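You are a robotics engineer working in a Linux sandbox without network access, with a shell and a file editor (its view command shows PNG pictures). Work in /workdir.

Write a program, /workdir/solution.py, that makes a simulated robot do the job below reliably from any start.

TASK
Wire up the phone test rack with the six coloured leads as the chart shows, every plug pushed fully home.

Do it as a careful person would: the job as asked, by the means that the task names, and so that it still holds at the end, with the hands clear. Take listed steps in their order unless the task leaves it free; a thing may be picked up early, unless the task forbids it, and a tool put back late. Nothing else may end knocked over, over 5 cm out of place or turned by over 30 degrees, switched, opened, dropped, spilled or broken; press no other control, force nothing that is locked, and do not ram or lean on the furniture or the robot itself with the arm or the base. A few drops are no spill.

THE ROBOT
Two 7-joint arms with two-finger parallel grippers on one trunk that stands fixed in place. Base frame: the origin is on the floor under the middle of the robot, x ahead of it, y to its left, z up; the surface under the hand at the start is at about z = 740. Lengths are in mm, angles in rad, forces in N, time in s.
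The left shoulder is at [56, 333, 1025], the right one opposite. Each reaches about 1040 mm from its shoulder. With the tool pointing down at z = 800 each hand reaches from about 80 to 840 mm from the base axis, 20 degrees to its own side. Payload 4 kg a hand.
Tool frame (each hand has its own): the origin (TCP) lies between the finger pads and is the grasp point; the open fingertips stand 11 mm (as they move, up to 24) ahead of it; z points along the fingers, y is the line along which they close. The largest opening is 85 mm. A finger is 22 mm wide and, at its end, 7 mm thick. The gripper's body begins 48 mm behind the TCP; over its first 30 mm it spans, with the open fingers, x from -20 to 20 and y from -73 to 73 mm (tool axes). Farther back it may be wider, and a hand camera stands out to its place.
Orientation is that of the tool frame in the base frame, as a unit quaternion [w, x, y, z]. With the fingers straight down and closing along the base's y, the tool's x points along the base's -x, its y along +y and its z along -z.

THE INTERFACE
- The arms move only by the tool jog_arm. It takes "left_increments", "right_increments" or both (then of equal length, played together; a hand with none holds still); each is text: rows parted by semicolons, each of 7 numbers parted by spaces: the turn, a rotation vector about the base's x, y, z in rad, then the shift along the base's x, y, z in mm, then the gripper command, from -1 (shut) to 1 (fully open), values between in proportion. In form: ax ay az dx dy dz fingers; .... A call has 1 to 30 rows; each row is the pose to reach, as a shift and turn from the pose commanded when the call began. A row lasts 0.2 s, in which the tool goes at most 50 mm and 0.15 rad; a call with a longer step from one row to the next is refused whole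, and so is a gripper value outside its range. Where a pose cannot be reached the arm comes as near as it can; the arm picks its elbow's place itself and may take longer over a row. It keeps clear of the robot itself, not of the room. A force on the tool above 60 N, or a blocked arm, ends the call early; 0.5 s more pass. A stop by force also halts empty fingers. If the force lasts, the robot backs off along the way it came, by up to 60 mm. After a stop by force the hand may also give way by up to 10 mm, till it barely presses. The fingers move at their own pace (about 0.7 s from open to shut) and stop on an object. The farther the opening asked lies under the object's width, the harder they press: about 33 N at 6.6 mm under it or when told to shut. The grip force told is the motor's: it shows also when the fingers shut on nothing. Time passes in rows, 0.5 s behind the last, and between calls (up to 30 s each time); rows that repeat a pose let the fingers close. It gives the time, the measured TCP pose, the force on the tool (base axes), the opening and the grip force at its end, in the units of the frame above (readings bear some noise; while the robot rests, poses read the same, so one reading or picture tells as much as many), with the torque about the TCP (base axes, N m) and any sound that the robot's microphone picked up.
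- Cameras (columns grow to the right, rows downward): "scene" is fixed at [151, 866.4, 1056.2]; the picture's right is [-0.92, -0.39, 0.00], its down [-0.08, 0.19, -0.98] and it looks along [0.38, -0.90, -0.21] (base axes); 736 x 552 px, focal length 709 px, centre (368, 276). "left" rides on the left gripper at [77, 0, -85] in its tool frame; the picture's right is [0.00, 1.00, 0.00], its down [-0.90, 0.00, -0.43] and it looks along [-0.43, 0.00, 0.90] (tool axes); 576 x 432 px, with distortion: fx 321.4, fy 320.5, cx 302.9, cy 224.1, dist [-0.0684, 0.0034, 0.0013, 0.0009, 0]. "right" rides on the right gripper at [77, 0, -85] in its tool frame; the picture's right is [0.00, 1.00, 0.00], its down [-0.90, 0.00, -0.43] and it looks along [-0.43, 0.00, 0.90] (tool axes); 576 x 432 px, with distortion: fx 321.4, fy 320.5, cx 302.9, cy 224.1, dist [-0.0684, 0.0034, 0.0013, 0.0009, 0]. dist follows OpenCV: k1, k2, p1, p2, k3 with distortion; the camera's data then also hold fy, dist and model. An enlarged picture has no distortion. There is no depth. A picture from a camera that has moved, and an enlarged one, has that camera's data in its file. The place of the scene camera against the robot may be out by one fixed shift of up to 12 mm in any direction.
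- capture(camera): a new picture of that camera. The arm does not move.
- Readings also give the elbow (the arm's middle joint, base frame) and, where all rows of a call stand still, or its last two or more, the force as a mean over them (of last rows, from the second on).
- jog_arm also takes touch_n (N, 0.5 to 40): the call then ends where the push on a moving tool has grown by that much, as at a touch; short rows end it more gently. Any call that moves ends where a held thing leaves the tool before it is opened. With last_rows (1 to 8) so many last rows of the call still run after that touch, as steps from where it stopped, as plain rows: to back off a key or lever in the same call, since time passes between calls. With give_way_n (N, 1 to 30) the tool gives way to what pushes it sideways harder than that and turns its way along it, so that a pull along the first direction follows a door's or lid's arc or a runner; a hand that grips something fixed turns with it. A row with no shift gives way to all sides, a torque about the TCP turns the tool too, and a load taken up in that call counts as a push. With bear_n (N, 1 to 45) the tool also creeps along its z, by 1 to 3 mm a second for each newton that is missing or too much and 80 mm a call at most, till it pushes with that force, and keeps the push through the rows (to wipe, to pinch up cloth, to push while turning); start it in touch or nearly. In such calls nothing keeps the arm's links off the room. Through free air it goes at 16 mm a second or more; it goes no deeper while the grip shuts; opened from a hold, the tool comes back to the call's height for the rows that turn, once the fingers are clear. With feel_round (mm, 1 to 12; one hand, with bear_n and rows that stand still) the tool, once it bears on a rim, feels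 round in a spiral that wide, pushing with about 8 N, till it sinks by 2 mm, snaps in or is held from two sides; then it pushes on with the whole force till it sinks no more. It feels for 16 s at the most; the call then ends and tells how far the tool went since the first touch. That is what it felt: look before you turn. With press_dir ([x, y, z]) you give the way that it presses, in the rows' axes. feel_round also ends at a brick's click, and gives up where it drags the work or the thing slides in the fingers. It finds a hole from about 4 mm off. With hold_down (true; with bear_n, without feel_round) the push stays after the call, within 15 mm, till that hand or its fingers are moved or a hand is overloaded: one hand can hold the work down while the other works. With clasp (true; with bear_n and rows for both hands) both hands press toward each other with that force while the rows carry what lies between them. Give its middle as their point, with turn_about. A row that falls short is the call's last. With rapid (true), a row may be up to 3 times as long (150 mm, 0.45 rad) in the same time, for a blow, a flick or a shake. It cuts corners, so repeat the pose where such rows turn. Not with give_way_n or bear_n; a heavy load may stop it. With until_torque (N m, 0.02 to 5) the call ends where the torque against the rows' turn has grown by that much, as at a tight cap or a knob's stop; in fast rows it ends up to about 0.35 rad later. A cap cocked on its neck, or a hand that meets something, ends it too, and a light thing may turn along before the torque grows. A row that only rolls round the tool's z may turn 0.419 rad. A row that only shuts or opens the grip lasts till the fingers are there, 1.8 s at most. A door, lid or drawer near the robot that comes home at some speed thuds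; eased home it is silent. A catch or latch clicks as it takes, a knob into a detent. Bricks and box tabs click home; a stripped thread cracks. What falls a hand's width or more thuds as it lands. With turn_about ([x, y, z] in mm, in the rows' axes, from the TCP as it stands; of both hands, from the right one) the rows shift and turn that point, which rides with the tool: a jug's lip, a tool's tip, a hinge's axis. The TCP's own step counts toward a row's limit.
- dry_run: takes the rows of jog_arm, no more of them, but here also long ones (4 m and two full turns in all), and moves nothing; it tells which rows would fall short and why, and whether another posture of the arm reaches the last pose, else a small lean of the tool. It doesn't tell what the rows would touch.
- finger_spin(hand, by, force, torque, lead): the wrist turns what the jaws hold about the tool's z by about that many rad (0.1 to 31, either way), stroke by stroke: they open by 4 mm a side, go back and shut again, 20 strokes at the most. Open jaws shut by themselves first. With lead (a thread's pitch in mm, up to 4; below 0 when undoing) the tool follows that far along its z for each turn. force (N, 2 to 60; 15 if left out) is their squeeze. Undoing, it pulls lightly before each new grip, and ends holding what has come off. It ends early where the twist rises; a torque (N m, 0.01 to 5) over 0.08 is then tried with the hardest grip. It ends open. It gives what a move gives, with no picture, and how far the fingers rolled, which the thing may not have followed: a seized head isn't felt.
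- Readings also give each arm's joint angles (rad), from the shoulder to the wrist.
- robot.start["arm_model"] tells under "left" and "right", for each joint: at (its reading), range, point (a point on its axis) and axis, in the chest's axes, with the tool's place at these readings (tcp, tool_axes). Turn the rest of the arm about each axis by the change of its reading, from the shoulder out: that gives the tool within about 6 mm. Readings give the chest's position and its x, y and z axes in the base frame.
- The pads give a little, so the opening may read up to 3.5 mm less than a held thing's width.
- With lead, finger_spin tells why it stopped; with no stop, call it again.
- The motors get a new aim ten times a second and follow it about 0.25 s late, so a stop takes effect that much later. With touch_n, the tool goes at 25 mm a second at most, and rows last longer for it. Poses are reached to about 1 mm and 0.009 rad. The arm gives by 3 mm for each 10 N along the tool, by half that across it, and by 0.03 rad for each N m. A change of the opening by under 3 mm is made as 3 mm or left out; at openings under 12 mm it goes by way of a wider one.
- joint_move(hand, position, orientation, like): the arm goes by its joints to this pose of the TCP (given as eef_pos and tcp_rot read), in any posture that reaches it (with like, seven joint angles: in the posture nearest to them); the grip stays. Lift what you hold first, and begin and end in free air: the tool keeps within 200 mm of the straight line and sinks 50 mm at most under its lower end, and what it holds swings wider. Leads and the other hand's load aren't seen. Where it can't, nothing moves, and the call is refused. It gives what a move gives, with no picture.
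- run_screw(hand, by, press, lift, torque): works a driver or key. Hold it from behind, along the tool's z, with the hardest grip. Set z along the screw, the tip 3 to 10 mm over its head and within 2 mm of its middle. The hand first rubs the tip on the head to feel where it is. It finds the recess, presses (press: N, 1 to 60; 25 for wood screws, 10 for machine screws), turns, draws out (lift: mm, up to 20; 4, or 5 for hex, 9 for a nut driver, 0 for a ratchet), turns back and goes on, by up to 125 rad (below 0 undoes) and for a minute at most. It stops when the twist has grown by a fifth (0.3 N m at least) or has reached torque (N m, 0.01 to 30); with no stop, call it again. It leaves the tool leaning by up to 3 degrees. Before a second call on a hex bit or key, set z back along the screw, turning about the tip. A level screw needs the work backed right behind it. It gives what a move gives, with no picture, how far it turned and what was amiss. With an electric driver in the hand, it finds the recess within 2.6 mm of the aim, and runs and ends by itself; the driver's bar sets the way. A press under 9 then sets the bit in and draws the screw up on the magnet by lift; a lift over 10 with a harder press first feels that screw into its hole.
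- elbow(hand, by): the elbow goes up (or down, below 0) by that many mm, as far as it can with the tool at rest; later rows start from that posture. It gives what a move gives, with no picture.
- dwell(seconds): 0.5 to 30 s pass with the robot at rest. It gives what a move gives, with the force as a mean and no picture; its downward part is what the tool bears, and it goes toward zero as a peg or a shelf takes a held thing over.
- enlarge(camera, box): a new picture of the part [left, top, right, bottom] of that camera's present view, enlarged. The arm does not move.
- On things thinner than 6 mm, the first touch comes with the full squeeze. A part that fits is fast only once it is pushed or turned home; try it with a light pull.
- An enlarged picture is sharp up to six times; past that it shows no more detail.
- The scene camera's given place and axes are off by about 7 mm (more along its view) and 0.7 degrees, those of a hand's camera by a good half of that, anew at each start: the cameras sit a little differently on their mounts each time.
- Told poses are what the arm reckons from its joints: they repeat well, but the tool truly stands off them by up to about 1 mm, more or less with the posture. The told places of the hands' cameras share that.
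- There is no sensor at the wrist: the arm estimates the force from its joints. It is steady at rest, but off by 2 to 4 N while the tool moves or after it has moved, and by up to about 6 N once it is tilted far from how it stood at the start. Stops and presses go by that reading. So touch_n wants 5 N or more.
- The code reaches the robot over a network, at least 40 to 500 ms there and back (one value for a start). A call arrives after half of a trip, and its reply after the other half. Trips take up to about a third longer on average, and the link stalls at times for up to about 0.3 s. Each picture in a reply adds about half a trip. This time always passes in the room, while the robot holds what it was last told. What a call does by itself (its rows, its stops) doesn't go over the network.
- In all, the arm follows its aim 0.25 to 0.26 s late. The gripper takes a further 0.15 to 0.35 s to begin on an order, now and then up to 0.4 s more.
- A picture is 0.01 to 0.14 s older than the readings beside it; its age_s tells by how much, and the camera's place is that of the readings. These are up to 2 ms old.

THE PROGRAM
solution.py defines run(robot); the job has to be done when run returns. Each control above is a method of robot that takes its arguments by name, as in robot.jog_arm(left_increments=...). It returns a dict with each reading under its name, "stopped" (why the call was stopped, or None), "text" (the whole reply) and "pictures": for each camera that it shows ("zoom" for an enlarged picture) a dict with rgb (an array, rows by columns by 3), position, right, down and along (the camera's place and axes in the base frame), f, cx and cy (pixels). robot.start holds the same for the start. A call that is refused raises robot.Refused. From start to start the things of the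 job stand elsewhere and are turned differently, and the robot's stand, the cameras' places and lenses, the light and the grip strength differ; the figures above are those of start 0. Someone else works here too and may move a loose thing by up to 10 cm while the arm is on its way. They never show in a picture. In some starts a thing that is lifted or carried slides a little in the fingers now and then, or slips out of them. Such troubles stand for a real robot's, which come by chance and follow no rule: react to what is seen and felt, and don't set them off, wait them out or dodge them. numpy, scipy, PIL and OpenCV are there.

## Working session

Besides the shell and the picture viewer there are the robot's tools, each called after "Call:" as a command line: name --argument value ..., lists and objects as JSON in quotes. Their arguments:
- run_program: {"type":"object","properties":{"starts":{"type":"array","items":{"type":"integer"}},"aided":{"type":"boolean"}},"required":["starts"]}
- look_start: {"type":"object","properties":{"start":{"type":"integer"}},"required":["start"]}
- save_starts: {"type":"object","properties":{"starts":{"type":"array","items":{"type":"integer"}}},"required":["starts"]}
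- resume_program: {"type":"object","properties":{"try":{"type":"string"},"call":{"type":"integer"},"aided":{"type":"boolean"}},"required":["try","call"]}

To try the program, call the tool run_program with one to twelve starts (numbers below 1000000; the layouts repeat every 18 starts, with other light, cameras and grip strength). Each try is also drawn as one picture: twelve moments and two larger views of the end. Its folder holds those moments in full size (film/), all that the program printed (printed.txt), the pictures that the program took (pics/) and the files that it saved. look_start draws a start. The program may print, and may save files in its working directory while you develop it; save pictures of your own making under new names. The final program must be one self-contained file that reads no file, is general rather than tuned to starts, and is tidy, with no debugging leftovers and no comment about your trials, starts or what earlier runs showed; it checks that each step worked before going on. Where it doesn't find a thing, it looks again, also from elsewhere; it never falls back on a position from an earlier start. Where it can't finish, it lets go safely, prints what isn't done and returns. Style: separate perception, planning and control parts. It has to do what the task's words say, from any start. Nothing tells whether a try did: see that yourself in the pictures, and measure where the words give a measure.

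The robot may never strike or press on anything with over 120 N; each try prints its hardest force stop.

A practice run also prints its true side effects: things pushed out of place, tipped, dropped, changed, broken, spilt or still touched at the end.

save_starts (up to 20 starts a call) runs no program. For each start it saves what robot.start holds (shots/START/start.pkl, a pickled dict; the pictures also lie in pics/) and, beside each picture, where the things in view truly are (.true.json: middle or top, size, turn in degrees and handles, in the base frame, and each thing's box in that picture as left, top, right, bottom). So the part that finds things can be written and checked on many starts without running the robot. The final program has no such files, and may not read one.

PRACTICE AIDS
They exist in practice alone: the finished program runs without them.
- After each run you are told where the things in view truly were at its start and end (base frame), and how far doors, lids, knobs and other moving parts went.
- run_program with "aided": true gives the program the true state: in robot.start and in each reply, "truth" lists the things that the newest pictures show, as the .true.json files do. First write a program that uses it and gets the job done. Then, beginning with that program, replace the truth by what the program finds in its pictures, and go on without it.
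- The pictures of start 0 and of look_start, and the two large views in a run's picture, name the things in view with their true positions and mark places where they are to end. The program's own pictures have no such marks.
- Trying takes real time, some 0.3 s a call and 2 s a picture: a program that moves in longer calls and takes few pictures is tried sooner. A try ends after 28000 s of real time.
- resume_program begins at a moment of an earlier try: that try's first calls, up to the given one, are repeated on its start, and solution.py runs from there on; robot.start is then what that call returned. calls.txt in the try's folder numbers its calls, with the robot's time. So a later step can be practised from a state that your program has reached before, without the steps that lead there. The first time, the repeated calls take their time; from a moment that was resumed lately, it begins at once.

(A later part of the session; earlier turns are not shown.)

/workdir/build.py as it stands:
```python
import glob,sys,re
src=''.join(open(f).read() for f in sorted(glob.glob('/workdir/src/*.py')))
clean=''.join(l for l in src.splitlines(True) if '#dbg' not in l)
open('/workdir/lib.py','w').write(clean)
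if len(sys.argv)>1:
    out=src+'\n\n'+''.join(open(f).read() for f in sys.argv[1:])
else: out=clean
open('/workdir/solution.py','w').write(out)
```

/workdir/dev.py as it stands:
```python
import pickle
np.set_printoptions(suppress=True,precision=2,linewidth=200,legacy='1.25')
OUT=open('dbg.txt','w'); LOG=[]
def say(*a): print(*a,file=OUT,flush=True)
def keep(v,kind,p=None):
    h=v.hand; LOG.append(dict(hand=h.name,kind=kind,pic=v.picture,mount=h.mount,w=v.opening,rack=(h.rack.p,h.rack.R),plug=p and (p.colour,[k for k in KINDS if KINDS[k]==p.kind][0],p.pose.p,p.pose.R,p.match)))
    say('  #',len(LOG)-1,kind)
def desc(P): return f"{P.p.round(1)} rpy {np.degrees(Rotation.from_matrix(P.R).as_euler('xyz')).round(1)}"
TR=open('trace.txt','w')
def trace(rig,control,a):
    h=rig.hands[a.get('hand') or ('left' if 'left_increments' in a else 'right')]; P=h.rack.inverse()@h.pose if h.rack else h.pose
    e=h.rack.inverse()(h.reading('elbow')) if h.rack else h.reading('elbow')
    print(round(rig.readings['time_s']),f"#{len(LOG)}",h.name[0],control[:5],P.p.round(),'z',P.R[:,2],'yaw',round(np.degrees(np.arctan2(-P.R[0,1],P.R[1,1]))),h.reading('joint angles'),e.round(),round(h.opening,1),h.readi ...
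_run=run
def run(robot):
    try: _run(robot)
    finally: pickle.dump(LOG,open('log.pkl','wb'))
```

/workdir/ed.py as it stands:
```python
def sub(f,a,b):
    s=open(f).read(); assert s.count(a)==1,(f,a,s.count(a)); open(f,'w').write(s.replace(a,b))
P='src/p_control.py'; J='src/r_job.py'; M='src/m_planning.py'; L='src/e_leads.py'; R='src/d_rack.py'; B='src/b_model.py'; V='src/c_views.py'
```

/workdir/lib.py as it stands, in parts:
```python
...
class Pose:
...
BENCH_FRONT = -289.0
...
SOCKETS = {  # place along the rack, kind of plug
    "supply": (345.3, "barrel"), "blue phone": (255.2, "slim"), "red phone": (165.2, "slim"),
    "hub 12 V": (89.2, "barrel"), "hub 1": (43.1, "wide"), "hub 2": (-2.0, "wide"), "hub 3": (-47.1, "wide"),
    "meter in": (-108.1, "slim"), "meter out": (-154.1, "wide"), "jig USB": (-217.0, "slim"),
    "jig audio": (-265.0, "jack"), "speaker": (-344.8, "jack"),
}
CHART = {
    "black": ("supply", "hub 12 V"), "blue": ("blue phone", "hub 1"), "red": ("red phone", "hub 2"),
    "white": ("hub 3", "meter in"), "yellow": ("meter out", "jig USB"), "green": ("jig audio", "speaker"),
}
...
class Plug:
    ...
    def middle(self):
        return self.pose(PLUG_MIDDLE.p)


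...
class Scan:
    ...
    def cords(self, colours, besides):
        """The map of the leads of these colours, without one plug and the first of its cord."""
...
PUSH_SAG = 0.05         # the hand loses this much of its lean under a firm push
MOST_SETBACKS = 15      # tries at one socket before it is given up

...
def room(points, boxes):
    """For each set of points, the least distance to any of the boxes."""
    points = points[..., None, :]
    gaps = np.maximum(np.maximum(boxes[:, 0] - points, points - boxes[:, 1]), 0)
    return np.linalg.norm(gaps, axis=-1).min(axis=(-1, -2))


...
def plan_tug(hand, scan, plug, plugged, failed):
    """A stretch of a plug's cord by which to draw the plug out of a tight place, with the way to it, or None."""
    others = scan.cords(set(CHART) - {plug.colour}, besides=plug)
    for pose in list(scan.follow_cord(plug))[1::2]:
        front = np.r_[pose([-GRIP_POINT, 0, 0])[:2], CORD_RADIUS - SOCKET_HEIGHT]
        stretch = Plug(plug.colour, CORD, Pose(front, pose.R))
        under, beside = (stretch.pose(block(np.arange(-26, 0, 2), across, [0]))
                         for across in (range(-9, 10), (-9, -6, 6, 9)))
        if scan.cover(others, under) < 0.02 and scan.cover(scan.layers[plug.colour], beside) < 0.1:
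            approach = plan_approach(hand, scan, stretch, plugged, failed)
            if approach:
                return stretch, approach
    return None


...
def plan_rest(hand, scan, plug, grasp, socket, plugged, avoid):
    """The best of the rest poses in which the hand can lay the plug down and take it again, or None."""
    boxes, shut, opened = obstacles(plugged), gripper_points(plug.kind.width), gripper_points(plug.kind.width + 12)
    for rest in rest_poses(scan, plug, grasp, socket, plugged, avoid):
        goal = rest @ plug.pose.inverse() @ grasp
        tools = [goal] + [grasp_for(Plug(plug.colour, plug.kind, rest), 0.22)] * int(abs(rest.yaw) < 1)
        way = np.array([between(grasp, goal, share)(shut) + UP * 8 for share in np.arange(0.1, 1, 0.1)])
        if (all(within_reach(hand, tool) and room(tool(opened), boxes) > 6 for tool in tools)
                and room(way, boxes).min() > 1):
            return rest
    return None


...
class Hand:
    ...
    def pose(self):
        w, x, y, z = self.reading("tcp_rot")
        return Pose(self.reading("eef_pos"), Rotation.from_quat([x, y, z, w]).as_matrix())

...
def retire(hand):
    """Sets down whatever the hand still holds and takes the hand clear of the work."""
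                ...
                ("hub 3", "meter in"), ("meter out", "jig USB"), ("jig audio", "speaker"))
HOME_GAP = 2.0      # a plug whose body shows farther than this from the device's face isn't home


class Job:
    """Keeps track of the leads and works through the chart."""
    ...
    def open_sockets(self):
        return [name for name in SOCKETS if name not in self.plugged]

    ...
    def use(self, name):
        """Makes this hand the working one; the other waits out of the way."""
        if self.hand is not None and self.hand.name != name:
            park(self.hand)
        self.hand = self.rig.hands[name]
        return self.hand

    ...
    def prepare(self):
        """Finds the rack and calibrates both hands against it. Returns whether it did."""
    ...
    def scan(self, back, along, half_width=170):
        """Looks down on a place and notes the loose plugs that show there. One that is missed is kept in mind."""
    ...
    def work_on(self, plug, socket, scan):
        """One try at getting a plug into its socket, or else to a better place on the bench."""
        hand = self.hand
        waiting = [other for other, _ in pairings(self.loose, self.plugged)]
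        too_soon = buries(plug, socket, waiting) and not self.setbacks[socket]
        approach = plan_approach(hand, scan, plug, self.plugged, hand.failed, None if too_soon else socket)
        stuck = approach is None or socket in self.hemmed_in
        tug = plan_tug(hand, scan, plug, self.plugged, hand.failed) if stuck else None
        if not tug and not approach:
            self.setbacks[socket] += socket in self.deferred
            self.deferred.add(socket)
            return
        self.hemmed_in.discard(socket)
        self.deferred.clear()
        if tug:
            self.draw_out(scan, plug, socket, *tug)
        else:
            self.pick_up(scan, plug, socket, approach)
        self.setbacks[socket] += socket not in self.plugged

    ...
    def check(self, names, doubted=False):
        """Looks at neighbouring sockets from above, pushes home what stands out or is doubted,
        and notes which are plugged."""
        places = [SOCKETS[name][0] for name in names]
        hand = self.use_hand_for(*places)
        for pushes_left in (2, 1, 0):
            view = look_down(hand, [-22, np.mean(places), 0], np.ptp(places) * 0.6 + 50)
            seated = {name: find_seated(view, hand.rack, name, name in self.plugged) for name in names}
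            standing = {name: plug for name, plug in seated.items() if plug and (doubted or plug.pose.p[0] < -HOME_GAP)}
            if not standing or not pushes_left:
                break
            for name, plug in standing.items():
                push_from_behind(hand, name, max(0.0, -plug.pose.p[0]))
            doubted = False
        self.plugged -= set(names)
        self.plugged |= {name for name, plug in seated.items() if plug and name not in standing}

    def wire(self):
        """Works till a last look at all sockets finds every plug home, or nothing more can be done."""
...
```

```bash
cd /workdir && python - <<'E'
from ed import *
sub(M,'''    """A stretch of a plug's cord by which to draw the plug out of a tight place, with the way to it, or None."""
    others = scan.cords(set(CHART) - {plug.colour}, besides=plug)
''','''    """A stretch of a plug's cord by which to draw the plug out of a tight place, with the way to it, or None.
    It is one with no cord hanging over it, if there is any."""
    others, fallback = scan.cords(set(CHART) - {plug.colour}, besides=plug), None
''')
sub(M,'''            if approach:
                return stretch, approach
    return None
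''','''            if approach and not approach.offset.any():
                return stretch, approach
            if approach and not fallback:
                fallback = stretch, approach
    return fallback


def under_low_cord(plug, approach):
    """Whether the way to a plug leads past a cord that has sagged too low to be pushed aside."""
    return approach.offset.any() and plug.middle[0] < SAG_LINE
''')
sub(M,"MOST_SETBACKS = 15 ","SAG_LINE = -115.0       # from here outwards the cords that hang from the rack are near the bench\nMOST_SETBACKS = 15 ")
sub(M,'''                and room(way, boxes).min() > 1):''','''                and room(way, boxes).min() > 1 and goal.p[0] > BENCH_FRONT + 25):''')
sub(J,'''        stuck = approach is None or socket in self.hemmed_in
        tug = plan_tug(hand, scan, plug, self.plugged, hand.failed) if stuck else None
''','''        stuck = approach is None or socket in self.hemmed_in
        covered = not stuck and under_low_cord(plug, approach) and self.setbacks[socket] < 4
        tug = plan_tug(hand, scan, plug, self.plugged, hand.failed) if stuck or covered else None
        if covered and tug and tug[1].offset.any():
            tug = None
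''')
sub(J,"HOME_GAP = 2.0      # a plug whose body shows farther than this from the device's face isn't home\n",
"HOME_GAP = 1.1      # a plug whose body shows farther than this from the device's face,\nHOME_SKEW = 0.05    # or more askew than this, gets another push\n")
sub(J,'''        for pushes_left in (2, 1, 0):
''','''        for pushes_left, slack in ((2, 1.0), (1, 1.5), (0, 2.0)):
''')
sub(J,'''            standing = {name: plug for name, plug in seated.items() if plug and (doubted or plug.pose.p[0] < -HOME_GAP)}
''','''            standing = {name: plug for name, plug in seated.items() if plug and (
                doubted or -plug.pose.p[0] > slack * HOME_GAP or abs(plug.pose.yaw) > slack * HOME_SKEW)}
''')
E
cat > ex6.py <<'E'
def run(robot):
    pics={n:robot.capture(camera=n)['pictures'][n] for n in('left','right')}
    robot.start['pictures']=pics
    job=Job(robot); print(job.prepare())
    print({n:(h.mount.tolist(),h.rack.p.tolist(),h.rack.R.tolist()) for n,h in job.rig.hands.items()},file=open('cal.txt','w'))
E
python build.py dev.py ex6.py; grep -n enlarge runs/048_start101099/calls.txt | tail -13 | tr '\n' ';'
```

```text
304:304 492.7 s enlarge;314:314 508.2 s enlarge;327:327 526.7 s enlarge;331:331 534.2 s enlarge;343:343 555.6 s enlarge;347:347 562.4 s enlarge;357:357 579.9 s enlarge;370:370 599.1 s enlarge;372:372 601.0 s enlarge;374:374 603.3 s enlarge;377:377 608.7 s enlarge;379:379 610.7 s enlarge;381:381 612.7 s enlarge;
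```

Call:
resume_program --try "048_start101099" --call 1

```text
start 101099: the program ran to its end; ended at 89 s after 43 calls; force stops 0; side effects: none; picture: runs/049_start101099/film.png
truly, at the start (base frame, mm): black lead middle [315.0, 205.0, 742.0]; black barrel plug middle [423.0, 218.0, 745.0], turned -97.0 degrees; black barrel plug middle [417.0, 167.0, 745.0], turned -97.0 degrees; blue lead middle [411.0, 155.0, 743.0]; blue slim plug middle [519.0, 151.0, 744.0], turned -107.0 degrees; blue wide plug middle [505.0, 101.0, 744.0], turned -107.0 degrees; red lead middle [439.0, 39.0, 744.0]; red slim plug middle [547.0, 60.0, 744.0], turned -93.0 degrees; red wide plug middle [541.0, 9.0, 744.0], turned -92.0 degrees; white lead middle [367.0, -10.0, 743.0]; white wide plug middle [467.0, -49.0, 744.0], turned -123.0 degrees; white slim plug middle [438.0, -91.0, 744.0], turned -126.0 degrees; yellow lead middle [357.0, -195.0, 742.0]; yellow wide plug middle [466.0, -189.0, 744.0], turned -100.0 degrees; yellow slim plug middle [455.0, -239.0, 744.0], turned -100.0 degrees; green lead middle [425.0, -372.0, 742.0]
truly, at the end (base frame, mm): black lead middle [315.0, 205.0, 742.0]; black barrel plug middle [423.0, 218.0, 745.0], turned -97.0 degrees; black barrel plug middle [417.0, 167.0, 745.0], turned -97.0 degrees; blue lead middle [411.0, 155.0, 743.0]; blue slim plug middle [519.0, 151.0, 744.0], turned -107.0 degrees; blue wide plug middle [505.0, 101.0, 744.0], turned -107.0 degrees; red lead middle [439.0, 39.0, 744.0]; red slim plug middle [547.0, 60.0, 744.0], turned -93.0 degrees; red wide plug middle [541.0, 9.0, 744.0], turned -92.0 degrees; white lead middle [367.0, -10.0, 743.0]; white wide plug middle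 [467.0, -49.0, 744.0], turned -123.0 degrees; white slim plug middle [438.0, -91.0, 744.0], turned -126.0 degrees; yellow lead middle [357.0, -195.0, 742.0]; yellow wide plug middle [466.0, -189.0, 744.0], turned -100.0 degrees; yellow slim plug middle [455.0, -239.0, 744.0], turned -100.0 degrees; green lead middle [425.0, -372.0, 742.0]
True
```

```bash
cd /workdir && cat > mk7.py <<'E'
import sys
open('ex7.py','w').write(f'''CAL={open(sys.argv[1]).read().strip()}
def run(robot):
    robot.start['pictures']={{n:robot.capture(camera=n)['pictures'][n] for n in('left','right')}}
    job=Job(robot)
    for n,h in job.rig.hands.items(): m,p,R=map(np.array,CAL[n]); h.mount,h.rack=m,Pose(p,R)
    job.use('left'); job.plugged=set(SOCKETS)
    try: job.wire()
    finally: pickle.dump(LOG,open('log.pkl','wb'))
    for h in job.rig.hands.values(): retire(h)
    print('open:',job.open_sockets())
''')
E
python mk7.py runs/049_start101099/cal.txt && python build.py dev.py ex7.py
```

```text
(no output)
```

Call:
resume_program --try "048_start101099" --call 370

```text
start 101099: the program ran to its end; ended at 671 s after 53 calls; force stops 0; side effects: none; picture: runs/050_start101099/film.png
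truly, at the start (base frame, mm): black lead middle [315.0, 205.0, 742.0]; black barrel plug middle [423.0, 218.0, 745.0], turned -97.0 degrees; black barrel plug middle [417.0, 167.0, 745.0], turned -97.0 degrees; blue lead middle [411.0, 155.0, 743.0]; blue slim plug middle [519.0, 151.0, 744.0], turned -107.0 degrees; blue wide plug middle [505.0, 101.0, 744.0], turned -107.0 degrees; red lead middle [439.0, 39.0, 744.0]; red slim plug middle [547.0, 60.0, 744.0], turned -93.0 degrees; red wide plug middle [541.0, 9.0, 744.0], turned -92.0 degrees; white lead middle [367.0, -10.0, 743.0]; white wide plug middle [467.0, -49.0, 744.0], turned -123.0 degrees; white slim plug middle [438.0, -91.0, 744.0], turned -126.0 degrees; yellow lead middle [357.0, -195.0, 742.0]; yellow wide plug middle [466.0, -189.0, 744.0], turned -100.0 degrees; yellow slim plug middle [455.0, -239.0, 744.0], turned -100.0 degrees; green lead middle [425.0, -372.0, 742.0]
truly, at the end (base frame, mm): black lead middle [482.0, 204.0, 769.0]; black barrel plug middle [562.0, 332.0, 785.0], turned -89.0 degrees; black barrel plug middle [562.0, 76.0, 785.0], turned -90.0 degrees; blue lead middle [473.0, 139.0, 764.0]; blue slim plug middle [561.0, 242.0, 785.0], turned -89.0 degrees; blue wide plug middle [562.0, 30.0, 785.0], turned -90.0 degrees; red lead middle [466.0, 57.0, 765.0]; red slim plug middle [561.0, 152.0, 785.0], turned -89.0 degrees; red wide plug middle [562.0, -15.0, 785.0], turned -90.0 degrees; white lead middle [469.0, -58.0, 765.0]; white wide plug middle [562.0, -60.0, 785.0], turned -90.0 degrees; white slim plug middle [561.0, -121.0, 785.0], turned -90.0 degrees; yellow lead middle [459.0, -200.0, 764.0]; yellow wide plug middle [562.0, -167.0, 785.0], turned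 -90.0 degrees; yellow slim plug middle [561.0, -230.0, 785.0], turned -90.0 degrees; green lead middle [459.0, -319.0, 764.0]
open: []
```

Call:
resume_program --try "048_start101099" --call 327

```text
start 101099: the program ran to its end; ended at 639 s after 77 calls; force stops 0; side effects: none; picture: runs/051_start101099/film.png
truly, at the start (base frame, mm): black lead middle [315.0, 205.0, 742.0]; black barrel plug middle [423.0, 218.0, 745.0], turned -97.0 degrees; black barrel plug middle [417.0, 167.0, 745.0], turned -97.0 degrees; blue lead middle [411.0, 155.0, 743.0]; blue slim plug middle [519.0, 151.0, 744.0], turned -107.0 degrees; blue wide plug middle [505.0, 101.0, 744.0], turned -107.0 degrees; red lead middle [439.0, 39.0, 744.0]; red slim plug middle [547.0, 60.0, 744.0], turned -93.0 degrees; red wide plug middle [541.0, 9.0, 744.0], turned -92.0 degrees; white lead middle [367.0, -10.0, 743.0]; white wide plug middle [467.0, -49.0, 744.0], turned -123.0 degrees; white slim plug middle [438.0, -91.0, 744.0], turned -126.0 degrees; yellow lead middle [357.0, -195.0, 742.0]; yellow wide plug middle [466.0, -189.0, 744.0], turned -100.0 degrees; yellow slim plug middle [455.0, -239.0, 744.0], turned -100.0 degrees; green lead middle [425.0, -372.0, 742.0]
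truly, at the end (base frame, mm): black lead middle [483.0, 203.0, 769.0]; black barrel plug middle [562.0, 332.0, 785.0], turned -89.0 degrees; black barrel plug middle [562.0, 76.0, 785.0], turned -90.0 degrees; blue lead middle [473.0, 136.0, 763.0]; blue slim plug middle [561.0, 242.0, 785.0], turned -90.0 degrees; blue wide plug middle [562.0, 30.0, 785.0], turned -90.0 degrees; red lead middle [467.0, 57.0, 763.0]; red slim plug middle [561.0, 152.0, 785.0], turned -89.0 degrees; red wide plug middle [562.0, -15.0, 785.0], turned -90.0 degrees; white lead middle [469.0, -58.0, 765.0]; white wide plug middle [562.0, -60.0, 785.0], turned -90.0 degrees; white slim plug middle [561.0, -121.0, 785.0], turned -90.0 degrees; yellow lead middle [459.0, -200.0, 764.0]; yellow wide plug middle [562.0, -167.0, 785.0], turned -90.0 degrees; yellow slim plug middle [561.0, -230.0, 785.0], turned -90.0 degrees; green lead middle [459.0, -319.0, 764.0]
open: []
```

```bash
cd /workdir && grep -vE "^  #" runs/050_*/dbg.txt | cut -c1-140 | head -32; python brief.py $(basename runs/051_*) | cut -c1-260
```

```text
 seated supply 0.99 [-0.5 -0.2 -0.1] rpy [-0.1 -0.1  0.6]
 seated blue phone 0.94 [-0.7 -0.2 -0.1] rpy [ 1.4 -0.5  6.3]
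 seated red phone 1.0 [-0.1 -0.6 -0. ] rpy [-1.1 -0.1  0.5]
  push 12 False -1.9 [-1.92  0.39 -1.35] [ 0.46  1.03 -0.01] [-12.5   1.    0.7]
  push 17 False -1.4 [-1.43  0.25 -1.65] [-0.11  0.57 -0.24] [-18.4   1.8   0.2]
  push 21 False -1.3 [-1.28  0.3  -1.15] [-0.    0.46 -0.12] [-19.1  -0.7  -1.8]
  push 25 False -1.0 [-0.98  0.3  -0.75] [0.23 0.46 0.11] [-25.2  -0.5  -0.2]
  push 29 False -0.7 [-0.68  0.15 -0.25] [ 0.11  0.46 -0.12] [-29.2   2.9   1.3]
  push 33 False 0.3 [0.26 0.15 0.15] [-0.11 -0.34  0.22] [-33.8   1.2   2.9]
  push 38 False 0.2 [0.22 0.25 0.25] [ 0.34  0.46 -0.24] [-36.3   0.1   3.5]
  push 45 False 0.3 [0.33 0.25 0.45] [ 0.34  1.15 -0.35] [-40.8  -4.5   5.9]
  push 3 False 0.2 [ 0.22  0.25 -0.45] [-0.11  0.23 -0.12] [-4.5 -1.2  1.3]
 seated blue phone 0.77 [-0.5  0.3 -0.1] rpy [ 0.8 -0.1  0.3]
 seated red phone 1.0 [-0.1 -0.2 -0.1] rpy [-0.8  0.1  0.5]
 seated hub 12 V 0.8 [ 0.2  0.2 -0. ] rpy [-0.  -0.2  0.3]
 seated hub 1 1.0 [-0.6  0.5 -0. ] rpy [-0.2 -0.3 -3.7]
 seated hub 2 0.98 [-0.3  0.2 -0.1] rpy [-0.4 -0.  -0.1]
  push 12 False -1.4 [-1.4  -0.25 -1.05] [0.34 1.15 0.11] [-10.8   0.7   2.3]
  push 17 False -1.1 [-1.11  0.1  -1.45] [ 0.46  0.46 -0.35] [-16.9   1.4   3.6]
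  push 21 False -1.0 [-0.96 -0.05 -1.05] [ 0.11  0.34 -0.01] [-22.5   3.5   0.9]
  push 25 False -0.8 [-0.81 -0.05 -0.15] [-0.11  0.46 -0.12] [-24.4   2.9   1.2]
  push 29 False -0.4 [-0.42 -0.05 -0.25] [-0.11 -0.   -0.24] [-29.1   2.3   1.6]
  push 33 False 0.2 [ 0.18  0.2  -0.35] [0.23 0.23 0.22] [-31.8   5.    2.4]
  push 38 False 0.3 [ 0.29  0.15 -0.35] [ 0.11  0.46 -0.24] [-38.9   5.7   5. ]
  push 45 False 0.2 [ 0.19  0.15 -0.25] [0.11 0.92 0.11] [-41.4   5.    3.3]
  push 3 False 0.1 [ 0.08 -0.05 -1.05] [ 0.34  0.23 -0.01] [-2.7 -0.6  0. ]
 seated hub 12 V 0.79 [ 0.3  0.  -0. ] rpy [-0.  -0.1  0.2]
 seated hub 1 0.95 [-0.1 -0.2 -0. ] rpy [ 0.  -0.1 -0.2]
 seated hub 2 1.0 [-0.   0.  -0.1] rpy [-0.3  0.  -0.2]
 seated hub 3 0.97 [0.6 0.5 0.1] rpy [-1.6 -0.2 -0.6]
 seated meter in 1.0 [ 0.5  0.5 -0. ] rpy [ 1.  -0.  -0.2]
 seated meter out 0.96 [ 0.3  0.6 -0.2] rpy [ 2.6 -0.1  0.4]
== 051_start101099
 . . . [3 hub 12 V 0.12 -2.3] . . . . . . . . s12 s13
black hub 12 V 0.85 [-146. 161.6 -39.5] [ 0. -0.2 -73.4] 551.2 l | off[-24, 8] * TUG [-159. 206. -43.] 0.0 False [0. 0. 0.] t2.8/-0.43 ASIDE [-171. 180.1 -39.5] rpy [0. 0. 0.] s14
black hub 12 V 1.0 [-182.6 149. -39.6] [ 0.4 -0.1 -50.4] 579.6 l | n15:0.98 t10.8/-0.09 h0.39 e4.2 SNAP@25(0.2) . . . . . . . . . . . .
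```

```bash
cd /workdir && python build.py && grep -nE "dbg|say\(|keep\(|open\(|pickle|truth" solution.py; echo long=$(awk 'length>120' solution.py | wc -l); python -c "import solution" && cp solution.py keep/solution_052.py && cp -r src keep/src_052 && diff keep/solution_048.py solution.py; python -c "print([(n,n%18) for n in (200009,201017,202006,203014,204010,205018,206018,207013,208011,209002,210003,211005)])"
```

```text
long=0
683a684
> SAG_LINE = -115.0       # from here outwards the cords that hang from the rack are near the bench
804,805c805,807
<     """A stretch of a plug's cord by which to draw the plug out of a tight place, with the way to it, or None."""
<     others = scan.cords(set(CHART) - {plug.colour}, besides=plug)
---
>     """A stretch of a plug's cord by which to draw the plug out of a tight place, with the way to it, or None.
>     It is one with no cord hanging over it, if there is any."""
>     others, fallback = scan.cords(set(CHART) - {plug.colour}, besides=plug), None
813c815
<             if approach:
---
>             if approach and not approach.offset.any():
815c817,824
<     return None
---
>             if approach and not fallback:
>                 fallback = stretch, approach
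>     return fallback
> 
> 
> def under_low_cord(plug, approach):
>     """Whether the way to a plug leads past a cord that has sagged too low to be pushed aside."""
>     return approach.offset.any() and plug.middle[0] < SAG_LINE
864c873
<                 and room(way, boxes).min() > 1):
---
>                 and room(way, boxes).min() > 1 and goal.p[0] > BENCH_FRONT + 25):
1348c1357,1358
< HOME_GAP = 2.0      # a plug whose body shows farther than this from the device's face isn't home
---
> HOME_GAP = 1.1      # a plug whose body shows farther than this from the device's face,
> HOME_SKEW = 0.05    # or more askew than this, gets another push
1477c1487,1490
<         tug = plan_tug(hand, scan, plug, self.plugged, hand.failed) if stuck else None
---
>         covered = not stuck and under_low_cord(plug, approach) and self.setbacks[socket] < 4
>         tug = plan_tug(hand, scan, plug, self.plugged, hand.failed) if stuck or covered else None
>         if covered and tug and tug[1].offset.any():
>             tug = None
1567c1580
<         for pushes_left in (2, 1, 0):
---
>         for pushes_left, slack in ((2, 1.0), (1, 1.5), (0, 2.0)):
1570c1583,1584
<             standing = {name: plug for name, plug in seated.items() if plug and (doubted or plug.pose.p[0] < -HOME_GAP)}
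---
>             standing = {name: plug for name, plug in seated.items() if plug and (
>                 doubted or -plug.pose.p[0] > slack * HOME_GAP or abs(plug.pose.yaw) > slack * HOME_SKEW)}
[(200009, 11), (201017, 11), (202006, 10), (203014, 10), (204010, 16), (205018, 16), (206018, 8), (207013, 13), (208011, 3), (209002, 4), (210003, 15), (211005, 9)]
```

Call:
run_program --starts '[200009,201017,202006,203014,204010,205018,206018,207013,208011,209002,210003,211005]'

```text
start 200009: the program ran to its end; ended at 775 s after 400 calls; force stops 0; side effects: none; picture: runs/052_start200009/film.png
truly, at the start (base frame, mm): black lead middle [315.0, 205.0, 742.0]; black barrel plug middle [423.0, 218.0, 745.0], turned -97.0 degrees; black barrel plug middle [417.0, 167.0, 745.0], turned -97.0 degrees; blue lead middle [411.0, 156.0, 743.0]; blue slim plug middle [519.0, 151.0, 744.0], turned -107.0 degrees; blue wide plug middle [505.0, 101.0, 744.0], turned -107.0 degrees; red lead middle [439.0, 40.0, 744.0]; red slim plug middle [547.0, 60.0, 744.0], turned -93.0 degrees; red wide plug middle [541.0, 9.0, 744.0], turned -92.0 degrees; white lead middle [367.0, -9.0, 743.0]; white wide plug middle [467.0, -48.0, 744.0], turned -123.0 degrees; white slim plug middle [438.0, -91.0, 744.0], turned -126.0 degrees; yellow lead middle [357.0, -195.0, 742.0]; yellow wide plug middle [466.0, -188.0, 744.0], turned -100.0 degrees; yellow slim plug middle [455.0, -239.0, 744.0], turned -100.0 degrees; green lead middle [425.0, -372.0, 742.0]
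truly, at the end (base frame, mm): black lead middle [483.0, 203.0, 769.0]; black barrel plug middle [562.0, 332.0, 785.0], turned -89.0 degrees; black barrel plug middle [562.0, 76.0, 785.0], turned -90.0 degrees; blue lead middle [473.0, 136.0, 763.0]; blue slim plug middle [561.0, 242.0, 785.0], turned -90.0 degrees; blue wide plug middle [562.0, 30.0, 785.0], turned -90.0 degrees; red lead middle [466.0, 62.0, 763.0]; red slim plug middle [561.0, 152.0, 785.0], turned -90.0 degrees; red wide plug middle [562.0, -15.0, 784.0], turned -90.0 degrees; white lead middle [471.0, -53.0, 766.0]; white wide plug middle [562.0, -59.0, 785.0], turned -91.0 degrees; white slim plug middle [561.0, -120.0, 785.0], turned -91.0 degrees; yellow lead middle [459.0, -200.0, 764.0]; yellow wide plug middle [562.0, -167.0, 785.0], turned -90.0 degrees; yellow slim plug middle [561.0, -230.0, 785.0], turned -90.0 degrees; green lead middle [459.0, -318.0, 764.0]
All twelve plugs are home.

start 201017: the program ran to its end; ended at 688 s after 418 calls; force stops 0; side effects: none; picture: runs/052_start201017/film.png
truly, at the start (base frame, mm): black lead middle [315.0, 205.0, 742.0]; black barrel plug middle [423.0, 218.0, 745.0], turned -97.0 degrees; black barrel plug middle [417.0, 167.0, 745.0], turned -97.0 degrees; blue lead middle [411.0, 156.0, 743.0]; blue slim plug middle [519.0, 151.0, 744.0], turned -107.0 degrees; blue wide plug middle [505.0, 101.0, 744.0], turned -107.0 degrees; red lead middle [439.0, 40.0, 744.0]; red slim plug middle [547.0, 60.0, 744.0], turned -93.0 degrees; red wide plug middle [541.0, 9.0, 744.0], turned -92.0 degrees; white lead middle [367.0, -9.0, 743.0]; white wide plug middle [467.0, -48.0, 744.0], turned -123.0 degrees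; white slim plug middle [438.0, -91.0, 744.0], turned -126.0 degrees; yellow lead middle [357.0, -195.0, 742.0]; yellow wide plug middle [466.0, -188.0, 744.0], turned -100.0 degrees; yellow slim plug middle [455.0, -239.0, 744.0], turned -100.0 degrees; green lead middle [425.0, -372.0, 742.0]
truly, at the end (base frame, mm): black lead middle [483.0, 203.0, 770.0]; black barrel plug middle [562.0, 332.0, 785.0], turned -90.0 degrees; black barrel plug middle [562.0, 76.0, 785.0], turned -90.0 degrees; blue lead middle [473.0, 137.0, 763.0]; blue slim plug middle [561.0, 242.0, 785.0], turned -90.0 degrees; blue wide plug middle [562.0, 30.0, 785.0], turned -90.0 degrees; red lead middle [470.0, 53.0, 766.0]; red slim plug middle [561.0, 152.0, 785.0], turned -90.0 degrees; red wide plug middle [562.0, -15.0, 785.0], turned -90.0 degrees; white lead middle [466.0, -62.0, 766.0]; white wide plug middle [562.0, -59.0, 785.0], turned -90.0 degrees; white slim plug middle [561.0, -121.0, 785.0], turned -90.0 degrees; yellow lead middle [459.0, -200.0, 764.0]; yellow wide plug middle [562.0, -167.0, 785.0], turned -90.0 degrees; yellow slim plug middle [561.0, -230.0, 785.0], turned -90.0 degrees; green lead middle [459.0, -319.0, 764.0]
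All twelve plugs are home.

start 202006: the program ran to its end; ended at 635 s after 404 calls; force stops 0; side effects: none; picture: runs/052_start202006/film.png
truly, at the start (base frame, mm): black lead middle [408.0, 228.0, 742.0]; black barrel plug middle [517.0, 238.0, 745.0], turned -99.0 degrees; black barrel plug middle [509.0, 187.0, 745.0], turned -99.0 degrees; blue lead middle [324.0, 52.0, 742.0]; blue slim plug middle [422.0, 96.0, 744.0], turned -79.0 degrees; blue wide plug middle [433.0, 45.0, 744.0], turned -80.0 degrees; red lead middle [429.0, 48.0, 743.0]; red slim plug middle [524.0, 101.0, 744.0], turned -75.0 degrees; red wide plug middle [538.0, 51.0, 744.0], turned -75.0 degrees; white lead middle [410.0, -81.0, 742.0]; white wide plug middle [491.0, -8.0, 744.0], turned -62.0 degrees; white slim plug middle [515.0, -55.0, 744.0], turned -62.0 degrees; yellow lead middle [312.0, -174.0, 742.0]; yellow wide plug middle [421.0, -185.0, 744.0], turned -110.0 degrees; yellow slim plug middle [402.0, -234.0, 744.0], turned -110.0 degrees; green lead middle [397.0, -351.0, 742.0]
truly, at the end (base frame, mm): black lead middle [485.0, 165.0, 765.0]; black barrel plug middle [562.0, 282.0, 785.0], turned -90.0 degrees; black barrel plug middle [562.0, 27.0, 785.0], turned -93.0 degrees; blue lead middle [476.0, 83.0, 766.0]; blue slim plug middle [561.0, 192.0, 785.0], turned -90.0 degrees; blue wide plug middle [562.0, -20.0, 785.0], turned -90.0 degrees; red lead middle [466.0, 18.0, 762.0]; red slim plug middle [561.0, 102.0, 785.0], turned -90.0 degrees; red wide plug middle [562.0, -65.0, 785.0], turned -90.0 degrees; white lead middle [459.0, -141.0, 764.0]; white wide plug middle [562.0, -110.0, 785.0], turned -90.0 degrees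; white slim plug middle [560.0, -171.0, 785.0], turned -90.0 degrees; yellow lead middle [459.0, -250.0, 764.0]; yellow wide plug middle [562.0, -217.0, 785.0], turned -90.0 degrees; yellow slim plug middle [561.0, -280.0, 785.0], turned -90.0 degrees; green lead middle [459.0, -369.0, 764.0]
All twelve plugs are home.

start 203014: the program ran to its end; ended at 615 s after 402 calls; force stops 0; side effects: none; picture: runs/052_start203014/film.png
truly, at the start (base frame, mm): black lead middle [408.0, 228.0, 742.0]; black barrel plug middle [517.0, 238.0, 745.0], turned -99.0 degrees; black barrel plug middle [509.0, 187.0, 745.0], turned -99.0 degrees; blue lead middle [324.0, 52.0, 742.0]; blue slim plug middle [422.0, 96.0, 744.0], turned -79.0 degrees; blue wide plug middle [433.0, 45.0, 744.0], turned -80.0 degrees; red lead middle [429.0, 48.0, 743.0]; red slim plug middle [524.0, 101.0, 744.0], turned -75.0 degrees; red wide plug middle [538.0, 51.0, 744.0], turned -75.0 degrees; white lead middle [410.0, -81.0, 742.0]; white wide plug middle [491.0, -8.0, 744.0], turned -62.0 degrees; white slim plug middle [515.0, -55.0, 744.0], turned -62.0 degrees; yellow lead middle [312.0, -174.0, 742.0]; yellow wide plug middle [421.0, -185.0, 744.0], turned -110.0 degrees; yellow slim plug middle [402.0, -234.0, 744.0], turned -110.0 degrees; green lead middle [397.0, -351.0, 742.0]
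truly, at the end (base frame, mm): black lead middle [481.0, 153.0, 770.0]; black barrel plug middle [562.0, 282.0, 785.0], turned -90.0 degrees; black barrel plug middle [562.0, 26.0, 785.0], turned -91.0 degrees; blue lead middle [473.0, 83.0, 763.0]; blue slim plug middle [561.0, 192.0, 785.0], turned -90.0 degrees; blue wide plug middle [562.0, -20.0, 785.0], turned -90.0 degrees; red lead middle [466.0, 17.0, 764.0]; red slim plug middle [561.0, 102.0, 785.0], turned -90.0 degrees; red wide plug middle [562.0, -65.0, 785.0], turned -90.0 degrees; white lead middle [459.0, -142.0, 765.0]; white wide plug middle [562.0, -110.0, 785.0], turned -90.0 degrees; white slim plug middle [561.0, -171.0, 785.0], turned -90.0 degrees; yellow lead middle [459.0, -250.0, 764.0]; yellow wide plug middle [562.0, -217.0, 785.0], turned -90.0 degrees; yellow slim plug middle [561.0, -280.0, 785.0], turned -90.0 degrees; green lead middle [459.0, -369.0, 764.0]
All twelve plugs are home.

start 204010: the program ran to its end; ended at 640 s after 436 calls; force stops 0; side effects: none; picture: runs/052_start204010/film.png
truly, at the start (base frame, mm): black lead middle [259.0, 223.0, 742.0]; black barrel plug middle [359.0, 266.0, 745.0], turned -81.0 degrees; black barrel plug middle [367.0, 215.0, 745.0], turned -81.0 degrees; blue lead middle [372.0, 291.0, 743.0]; blue slim plug middle [479.0, 289.0, 744.0], turned -108.0 degrees; blue wide plug middle [464.0, 239.0, 744.0], turned -108.0 degrees; red lead middle [352.0, 91.0, 742.0]; red slim plug middle [452.0, 134.0, 744.0], turned -79.0 degrees; red wide plug middle [460.0, 85.0, 744.0], turned -83.0 degrees; white lead middle [319.0, 49.0, 743.0]; white wide plug middle [426.0, 21.0, 744.0], turned -117.0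 degrees; white slim plug middle [398.0, -23.0, 744.0], turned -119.0 degrees; yellow lead middle [303.0, -128.0, 742.0]; yellow wide plug middle [411.0, -113.0, 744.0], turned -96.0 degrees; yellow slim plug middle [404.0, -165.0, 744.0], turned -96.0 degrees; green lead middle [337.0, -291.0, 742.0]
truly, at the end (base frame, mm): black lead middle [434.0, 252.0, 770.0]; black barrel plug middle [512.0, 382.0, 785.0], turned -90.0 degrees; black barrel plug middle [512.0, 126.0, 786.0], turned -90.0 degrees; blue lead middle [422.0, 184.0, 765.0]; blue slim plug middle [511.0, 292.0, 785.0], turned -90.0 degrees; blue wide plug middle [512.0, 80.0, 785.0], turned -90.0 degrees; red lead middle [416.0, 119.0, 763.0]; red slim plug middle [511.0, 202.0, 785.0], turned -90.0 degrees; red wide plug middle [512.0, 35.0, 785.0], turned -90.0 degrees; white lead middle [409.0, -42.0, 763.0]; white wide plug middle [512.0, -10.0, 784.0], turned -90.0 degrees; white slim plug middle [511.0, -71.0, 785.0], turned -90.0 degrees; yellow lead middle [409.0, -150.0, 764.0]; yellow wide plug middle [512.0, -117.0, 785.0], turned -90.0 degrees; yellow slim plug middle [511.0, -180.0, 785.0], turned -90.0 degrees; green lead middle [409.0, -269.0, 764.0]
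All twelve plugs are home.

start 205018: the program ran to its end; ended at 650 s after 427 calls; force stops 0; side effects: none; picture: runs/052_start205018/film.png
truly, at the start (base frame, mm): black lead middle [259.0, 223.0, 742.0]; black barrel plug middle [359.0, 266.0, 745.0], turned -81.0 degrees; black barrel plug middle [367.0, 215.0, 745.0], turned -81.0 degrees; blue lead middle [372.0, 291.0, 743.0]; blue slim plug middle [479.0, 289.0, 744.0], turned -108.0 degrees; blue wide plug middle [464.0, 239.0, 744.0], turned -108.0 degrees; red lead middle [352.0, 91.0, 742.0]; red slim plug middle [452.0, 134.0, 744.0], turned -79.0 degrees; red wide plug middle [460.0, 85.0, 744.0], turned -83.0 degrees; white lead middle [319.0, 49.0, 743.0]; white wide plug middle [426.0, 21.0, 744.0], turned -117.0 degrees; white slim plug middle [398.0, -23.0, 744.0], turned -119.0 degrees; yellow lead middle [303.0, -128.0, 742.0]; yellow wide plug middle [411.0, -113.0, 744.0], turned -96.0 degrees; yellow slim plug middle [404.0, -165.0, 744.0], turned -96.0 degrees; green lead middle [337.0, -291.0, 742.0]
truly, at the end (base frame, mm): black lead middle [432.0, 253.0, 767.0]; black barrel plug middle [512.0, 382.0, 785.0], turned -91.0 degrees; black barrel plug middle [512.0, 126.0, 785.0], turned -90.0 degrees; blue lead middle [422.0, 185.0, 765.0]; blue slim plug middle [511.0, 292.0, 785.0], turned -90.0 degrees; blue wide plug middle [512.0, 80.0, 785.0], turned -90.0 degrees; red lead middle [416.0, 119.0, 763.0]; red slim plug middle [511.0, 202.0, 785.0], turned -90.0 degrees; red wide plug middle [512.0, 35.0, 785.0], turned -90.0 degrees; white lead middle [409.0, -42.0, 764.0]; white wide plug middle [512.0, -10.0, 785.0], turned -90.0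 degrees; white slim plug middle [511.0, -71.0, 785.0], turned -90.0 degrees; yellow lead middle [409.0, -150.0, 764.0]; yellow wide plug middle [512.0, -117.0, 785.0], turned -90.0 degrees; yellow slim plug middle [511.0, -180.0, 785.0], turned -90.0 degrees; green lead middle [409.0, -269.0, 764.0]
All twelve plugs are home.

start 206018: the program ran to its end; ended at 587 s after 369 calls; force stops 0; side effects: none; picture: runs/052_start206018/film.png
truly, at the start (base frame, mm): black lead middle [363.0, 267.0, 742.0]; black barrel plug middle [461.0, 314.0, 745.0], turned -78.0 degrees; black barrel plug middle [472.0, 263.0, 745.0], turned -78.0 degrees; blue lead middle [311.0, 115.0, 742.0]; blue slim plug middle [412.0, 152.0, 744.0], turned -84.0 degrees; blue wide plug middle [418.0, 100.0, 744.0], turned -84.0 degrees; red lead middle [427.0, 125.0, 744.0]; red slim plug middle [531.0, 147.0, 744.0], turned -93.0 degrees; red wide plug middle [530.0, 95.0, 744.0], turned -93.0 degrees; white lead middle [403.0, -58.0, 743.0]; white wide plug middle [504.0, -20.0, 744.0], turned -75.0 degrees; white slim plug middle [509.0, -57.0, 744.0], turned -78.0 degrees; yellow lead middle [415.0, -110.0, 742.0]; yellow wide plug middle [525.0, -123.0, 744.0], turned -106.0 degrees; yellow slim plug middle [503.0, -166.0, 744.0], turned -106.0 degrees; green lead middle [402.0, -336.0, 742.0]
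truly, at the end (base frame, mm): black lead middle [481.0, 252.0, 766.0]; black barrel plug middle [562.0, 382.0, 784.0], turned -90.0 degrees; black barrel plug middle [562.0, 126.0, 784.0], turned -90.0 degrees; blue lead middle [473.0, 185.0, 763.0]; blue slim plug middle [561.0, 292.0, 785.0], turned -90.0 degrees; blue wide plug middle [562.0, 80.0, 785.0], turned -90.0 degrees; red lead middle [466.0, 118.0, 762.0]; red slim plug middle [561.0, 202.0, 785.0], turned -90.0 degrees; red wide plug middle [562.0, 35.0, 785.0], turned -90.0 degrees; white lead middle [459.0, -42.0, 764.0]; white wide plug middle [562.0, -10.0, 785.0], turned -90.0 degrees; white slim plug middle [561.0, -71.0, 785.0], turned -90.0 degrees; yellow lead middle [459.0, -150.0, 764.0]; yellow wide plug middle [562.0, -117.0, 785.0], turned -90.0 degrees; yellow slim plug middle [561.0, -180.0, 785.0], turned -90.0 degrees; green lead middle [459.0, -269.0, 765.0]
All twelve plugs are home.

start 207013: the program ran to its end; ended at 627 s after 391 calls; force stops 0; side effects: none; picture: runs/052_start207013/film.png
truly, at the start (base frame, mm): black lead middle [380.0, 95.0, 743.0]; black barrel plug middle [490.0, 118.0, 745.0], turned -92.0 degrees; black barrel plug middle [483.0, 65.0, 745.0], turned -91.0 degrees; blue lead middle [449.0, 51.0, 742.0]; blue slim plug middle [556.0, 66.0, 744.0], turned -96.0 degrees; blue wide plug middle [552.0, 14.0, 744.0], turned -96.0 degrees; red lead middle [422.0, -56.0, 742.0]; red slim plug middle [530.0, -56.0, 744.0], turned -104.0 degrees; red wide plug middle [519.0, -107.0, 744.0], turned -104.0 degrees; white lead middle [442.0, -185.0, 742.0]; white wide plug middle [551.0, -180.0, 744.0], turned -101.0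 degrees; white slim plug middle [540.0, -231.0, 744.0], turned -101.0 degrees; yellow lead middle [427.0, -363.0, 743.0]; yellow wide plug middle [513.0, -293.0, 744.0], turned -61.0 degrees; yellow slim plug middle [530.0, -341.0, 744.0], turned -65.0 degrees; green lead middle [409.0, -424.0, 743.0]
truly, at the end (base frame, mm): black lead middle [534.0, 98.0, 769.0]; black barrel plug middle [612.0, 232.0, 784.0], turned -89.0 degrees; black barrel plug middle [612.0, -24.0, 785.0], turned -90.0 degrees; blue lead middle [523.0, 37.0, 763.0]; blue slim plug middle [611.0, 142.0, 785.0], turned -90.0 degrees; blue wide plug middle [612.0, -70.0, 785.0], turned -90.0 degrees; red lead middle [515.0, -31.0, 763.0]; red slim plug middle [611.0, 52.0, 785.0], turned -90.0 degrees; red wide plug middle [612.0, -115.0, 785.0], turned -90.0 degrees; white lead middle [509.0, -191.0, 764.0]; white wide plug middle [612.0, -160.0, 785.0], turned -90.0 degrees; white slim plug middle [611.0, -221.0, 785.0], turned -90.0 degrees; yellow lead middle [513.0, -322.0, 766.0]; yellow wide plug middle [612.0, -267.0, 785.0], turned -90.0 degrees; yellow slim plug middle [611.0, -330.0, 785.0], turned -90.0 degrees; green lead middle [510.0, -407.0, 765.0]
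All twelve plugs are home.

start 208011: the program ran to its end; ended at 626 s after 385 calls; force stops 0; side effects: none; picture: runs/052_start208011/film.png
truly, at the start (base frame, mm): black lead middle [319.0, 201.0, 742.0]; black barrel plug middle [426.0, 222.0, 745.0], turned -93.0 degrees; black barrel plug middle [424.0, 170.0, 745.0], turned -93.0 degrees; blue lead middle [260.0, 85.0, 743.0]; blue slim plug middle [358.0, 134.0, 744.0], turned -71.0 degrees; blue wide plug middle [365.0, 86.0, 745.0], turned -76.0 degrees; red lead middle [314.0, 34.0, 742.0]; red slim plug middle [422.0, 42.0, 744.0], turned -95.0 degrees; red wide plug middle [413.0, -8.0, 744.0], turned -100.0 degrees; white lead middle [334.0, -135.0, 742.0]; white wide plug middle [438.0, -105.0, 744.0], turned -88.0 degrees; white slim plug middle [439.0, -157.0, 744.0], turned -88.0 degrees; yellow lead middle [255.0, -215.0, 742.0]; yellow wide plug middle [356.0, -175.0, 744.0], turned -82.0 degrees; yellow slim plug middle [362.0, -227.0, 744.0], turned -82.0 degrees; green lead middle [258.0, -353.0, 742.0]
truly, at the end (base frame, mm): black lead middle [382.0, 153.0, 767.0]; black barrel plug middle [462.0, 282.0, 785.0], turned -89.0 degrees; black barrel plug middle [462.0, 26.0, 785.0], turned -91.0 degrees; blue lead middle [373.0, 86.0, 764.0]; blue slim plug middle [461.0, 192.0, 785.0], turned -90.0 degrees; blue wide plug middle [462.0, -20.0, 785.0], turned -90.0 degrees; red lead middle [366.0, 19.0, 763.0]; red slim plug middle [461.0, 102.0, 785.0], turned -90.0 degrees; red wide plug middle [462.0, -65.0, 785.0], turned -90.0 degrees; white lead middle [359.0, -139.0, 764.0]; white wide plug middle [462.0, -110.0, 785.0], turned -90.0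 degrees; white slim plug middle [461.0, -171.0, 785.0], turned -90.0 degrees; yellow lead middle [359.0, -250.0, 764.0]; yellow wide plug middle [462.0, -217.0, 785.0], turned -90.0 degrees; yellow slim plug middle [461.0, -280.0, 785.0], turned -90.0 degrees; green lead middle [359.0, -367.0, 764.0]
All twelve plugs are home.

start 209002: the program ran to its end; ended at 548 s after 375 calls; force stops 0; side effects: none; picture: runs/052_start209002/film.png
truly, at the start (base frame, mm): black lead middle [418.0, 217.0, 742.0]; black barrel plug middle [522.0, 249.0, 745.0], turned -86.0 degrees; black barrel plug middle [526.0, 197.0, 745.0], turned -86.0 degrees; blue lead middle [372.0, 154.0, 742.0]; blue slim plug middle [480.0, 161.0, 744.0], turned -101.0 degrees; blue wide plug middle [471.0, 109.0, 744.0], turned -101.0 degrees; red lead middle [401.0, -73.0, 742.0]; red slim plug middle [488.0, -15.0, 744.0], turned -65.0 degrees; red wide plug middle [510.0, -55.0, 744.0], turned -69.0 degrees; white lead middle [438.0, -168.0, 742.0]; white wide plug middle [538.0, -129.0, 744.0], turned -80.0 degrees; white slim plug middle [547.0, -179.0, 744.0], turned -84.0 degrees; yellow lead middle [439.0, -289.0, 742.0]; yellow wide plug middle [541.0, -251.0, 744.0], turned -83.0 degrees; yellow slim plug middle [546.0, -303.0, 744.0], turned -83.0 degrees; green lead middle [375.0, -429.0, 742.0]
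truly, at the end (base frame, mm): black lead middle [482.0, 153.0, 767.0]; black barrel plug middle [562.0, 282.0, 785.0], turned -89.0 degrees; black barrel plug middle [562.0, 26.0, 785.0], turned -91.0 degrees; blue lead middle [473.0, 86.0, 764.0]; blue slim plug middle [561.0, 192.0, 784.0], turned -90.0 degrees; blue wide plug middle [562.0, -20.0, 785.0], turned -90.0 degrees; red lead middle [466.0, 19.0, 763.0]; red slim plug middle [561.0, 102.0, 785.0], turned -90.0 degrees; red wide plug middle [562.0, -65.0, 785.0], turned -90.0 degrees; white lead middle [459.0, -139.0, 764.0]; white wide plug middle [562.0, -110.0, 785.0], turned -90.0 degrees; white slim plug middle [561.0, -171.0, 785.0], turned -90.0 degrees; yellow lead middle [459.0, -247.0, 764.0]; yellow wide plug middle [562.0, -217.0, 785.0], turned -90.0 degrees; yellow slim plug middle [561.0, -280.0, 785.0], turned -90.0 degrees; green lead middle [459.0, -369.0, 764.0]
All twelve plugs are home.

start 210003: the program ran to its end; ended at 558 s after 374 calls; force stops 0; side effects: none; picture: runs/052_start210003/film.png
truly, at the start (base frame, mm): black lead middle [430.0, 238.0, 742.0]; black barrel plug middle [539.0, 242.0, 745.0], turned -102.0 degrees; black barrel plug middle [528.0, 191.0, 745.0], turned -102.0 degrees; blue lead middle [339.0, 7.0, 742.0]; blue slim plug middle [443.0, 35.0, 744.0], turned -89.0 degrees; blue wide plug middle [445.0, -17.0, 744.0], turned -89.0 degrees; red lead middle [450.0, -4.0, 743.0]; red slim plug middle [525.0, 71.0, 744.0], turned -105.0 degrees; red wide plug middle [512.0, 21.0, 744.0], turned -105.0 degrees; white lead middle [387.0, -121.0, 742.0]; white wide plug middle [495.0, -105.0, 744.0], turned -95.0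 degrees; white slim plug middle [489.0, -157.0, 744.0], turned -95.0 degrees; yellow lead middle [416.0, -227.0, 743.0]; yellow wide plug middle [530.0, -208.0, 744.0], turned -92.0 degrees; yellow slim plug middle [510.0, -260.0, 744.0], turned -85.0 degrees; green lead middle [336.0, -276.0, 742.0]
truly, at the end (base frame, mm): black lead middle [483.0, 153.0, 763.0]; black barrel plug middle [562.0, 282.0, 785.0], turned -90.0 degrees; black barrel plug middle [562.0, 26.0, 785.0], turned -90.0 degrees; blue lead middle [473.0, 86.0, 764.0]; blue slim plug middle [561.0, 192.0, 785.0], turned -90.0 degrees; blue wide plug middle [562.0, -20.0, 785.0], turned -90.0 degrees; red lead middle [484.0, -16.0, 764.0]; red slim plug middle [561.0, 102.0, 785.0], turned -90.0 degrees; red wide plug middle [562.0, -64.0, 785.0], turned -90.0 degrees; white lead middle [459.0, -142.0, 764.0]; white wide plug middle [562.0, -110.0, 785.0], turned -90.0 degrees; white slim plug middle [561.0, -171.0, 785.0], turned -90.0 degrees; yellow lead middle [464.0, -272.0, 766.0]; yellow wide plug middle [562.0, -217.0, 785.0], turned -90.0 degrees; yellow slim plug middle [561.0, -280.0, 785.0], turned -90.0 degrees; green lead middle [460.0, -357.0, 765.0]
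All twelve plugs are home.

start 211005: the program ran to its end; ended at 612 s after 353 calls; force stops 0; side effects: none; picture: runs/052_start211005/film.png
truly, at the start (base frame, mm): black lead middle [331.0, 181.0, 739.0]; black barrel plug middle [437.0, 219.0, 745.0], turned -74.0 degrees; black barrel plug middle [433.0, 179.0, 745.0], turned -77.0 degrees; blue lead middle [439.0, 90.0, 742.0]; blue slim plug middle [550.0, 103.0, 744.0], turned -92.0 degrees; blue wide plug middle [537.0, 53.0, 744.0], turned -99.0 degrees; red lead middle [464.0, -12.0, 743.0]; red slim plug middle [569.0, 15.0, 744.0], turned -82.0 degrees; red wide plug middle [568.0, -28.0, 744.0], turned -87.0 degrees; white lead middle [454.0, -66.0, 743.0]; white wide plug middle [561.0, -80.0, 744.0], turned -108.0 degrees; white slim plug middle [543.0, -129.0, 744.0], turned -111.0 degrees; yellow lead middle [380.0, -271.0, 742.0]; yellow wide plug middle [468.0, -207.0, 744.0], turned -68.0 degrees; yellow slim plug middle [486.0, -256.0, 744.0], turned -68.0 degrees; green lead middle [466.0, -351.0, 742.0]
truly, at the end (base frame, mm): black lead middle [532.0, 152.0, 768.0]; black barrel plug middle [612.0, 282.0, 785.0], turned -90.0 degrees; black barrel plug middle [612.0, 26.0, 785.0], turned -90.0 degrees; blue lead middle [523.0, 87.0, 763.0]; blue slim plug middle [611.0, 192.0, 785.0], turned -90.0 degrees; blue wide plug middle [612.0, -20.0, 785.0], turned -90.0 degrees; red lead middle [517.0, 8.0, 764.0]; red slim plug middle [611.0, 102.0, 785.0], turned -90.0 degrees; red wide plug middle [612.0, -65.0, 785.0], turned -89.0 degrees; white lead middle [519.0, -106.0, 767.0]; white wide plug middle [612.0, -109.0, 785.0], turned -90.0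 degrees; white slim plug middle [611.0, -171.0, 785.0], turned -90.0 degrees; yellow lead middle [509.0, -250.0, 764.0]; yellow wide plug middle [612.0, -217.0, 785.0], turned -90.0 degrees; yellow slim plug middle [611.0, -280.0, 785.0], turned -89.0 degrees; green lead middle [509.0, -369.0, 764.0]
All twelve plugs are home.
```

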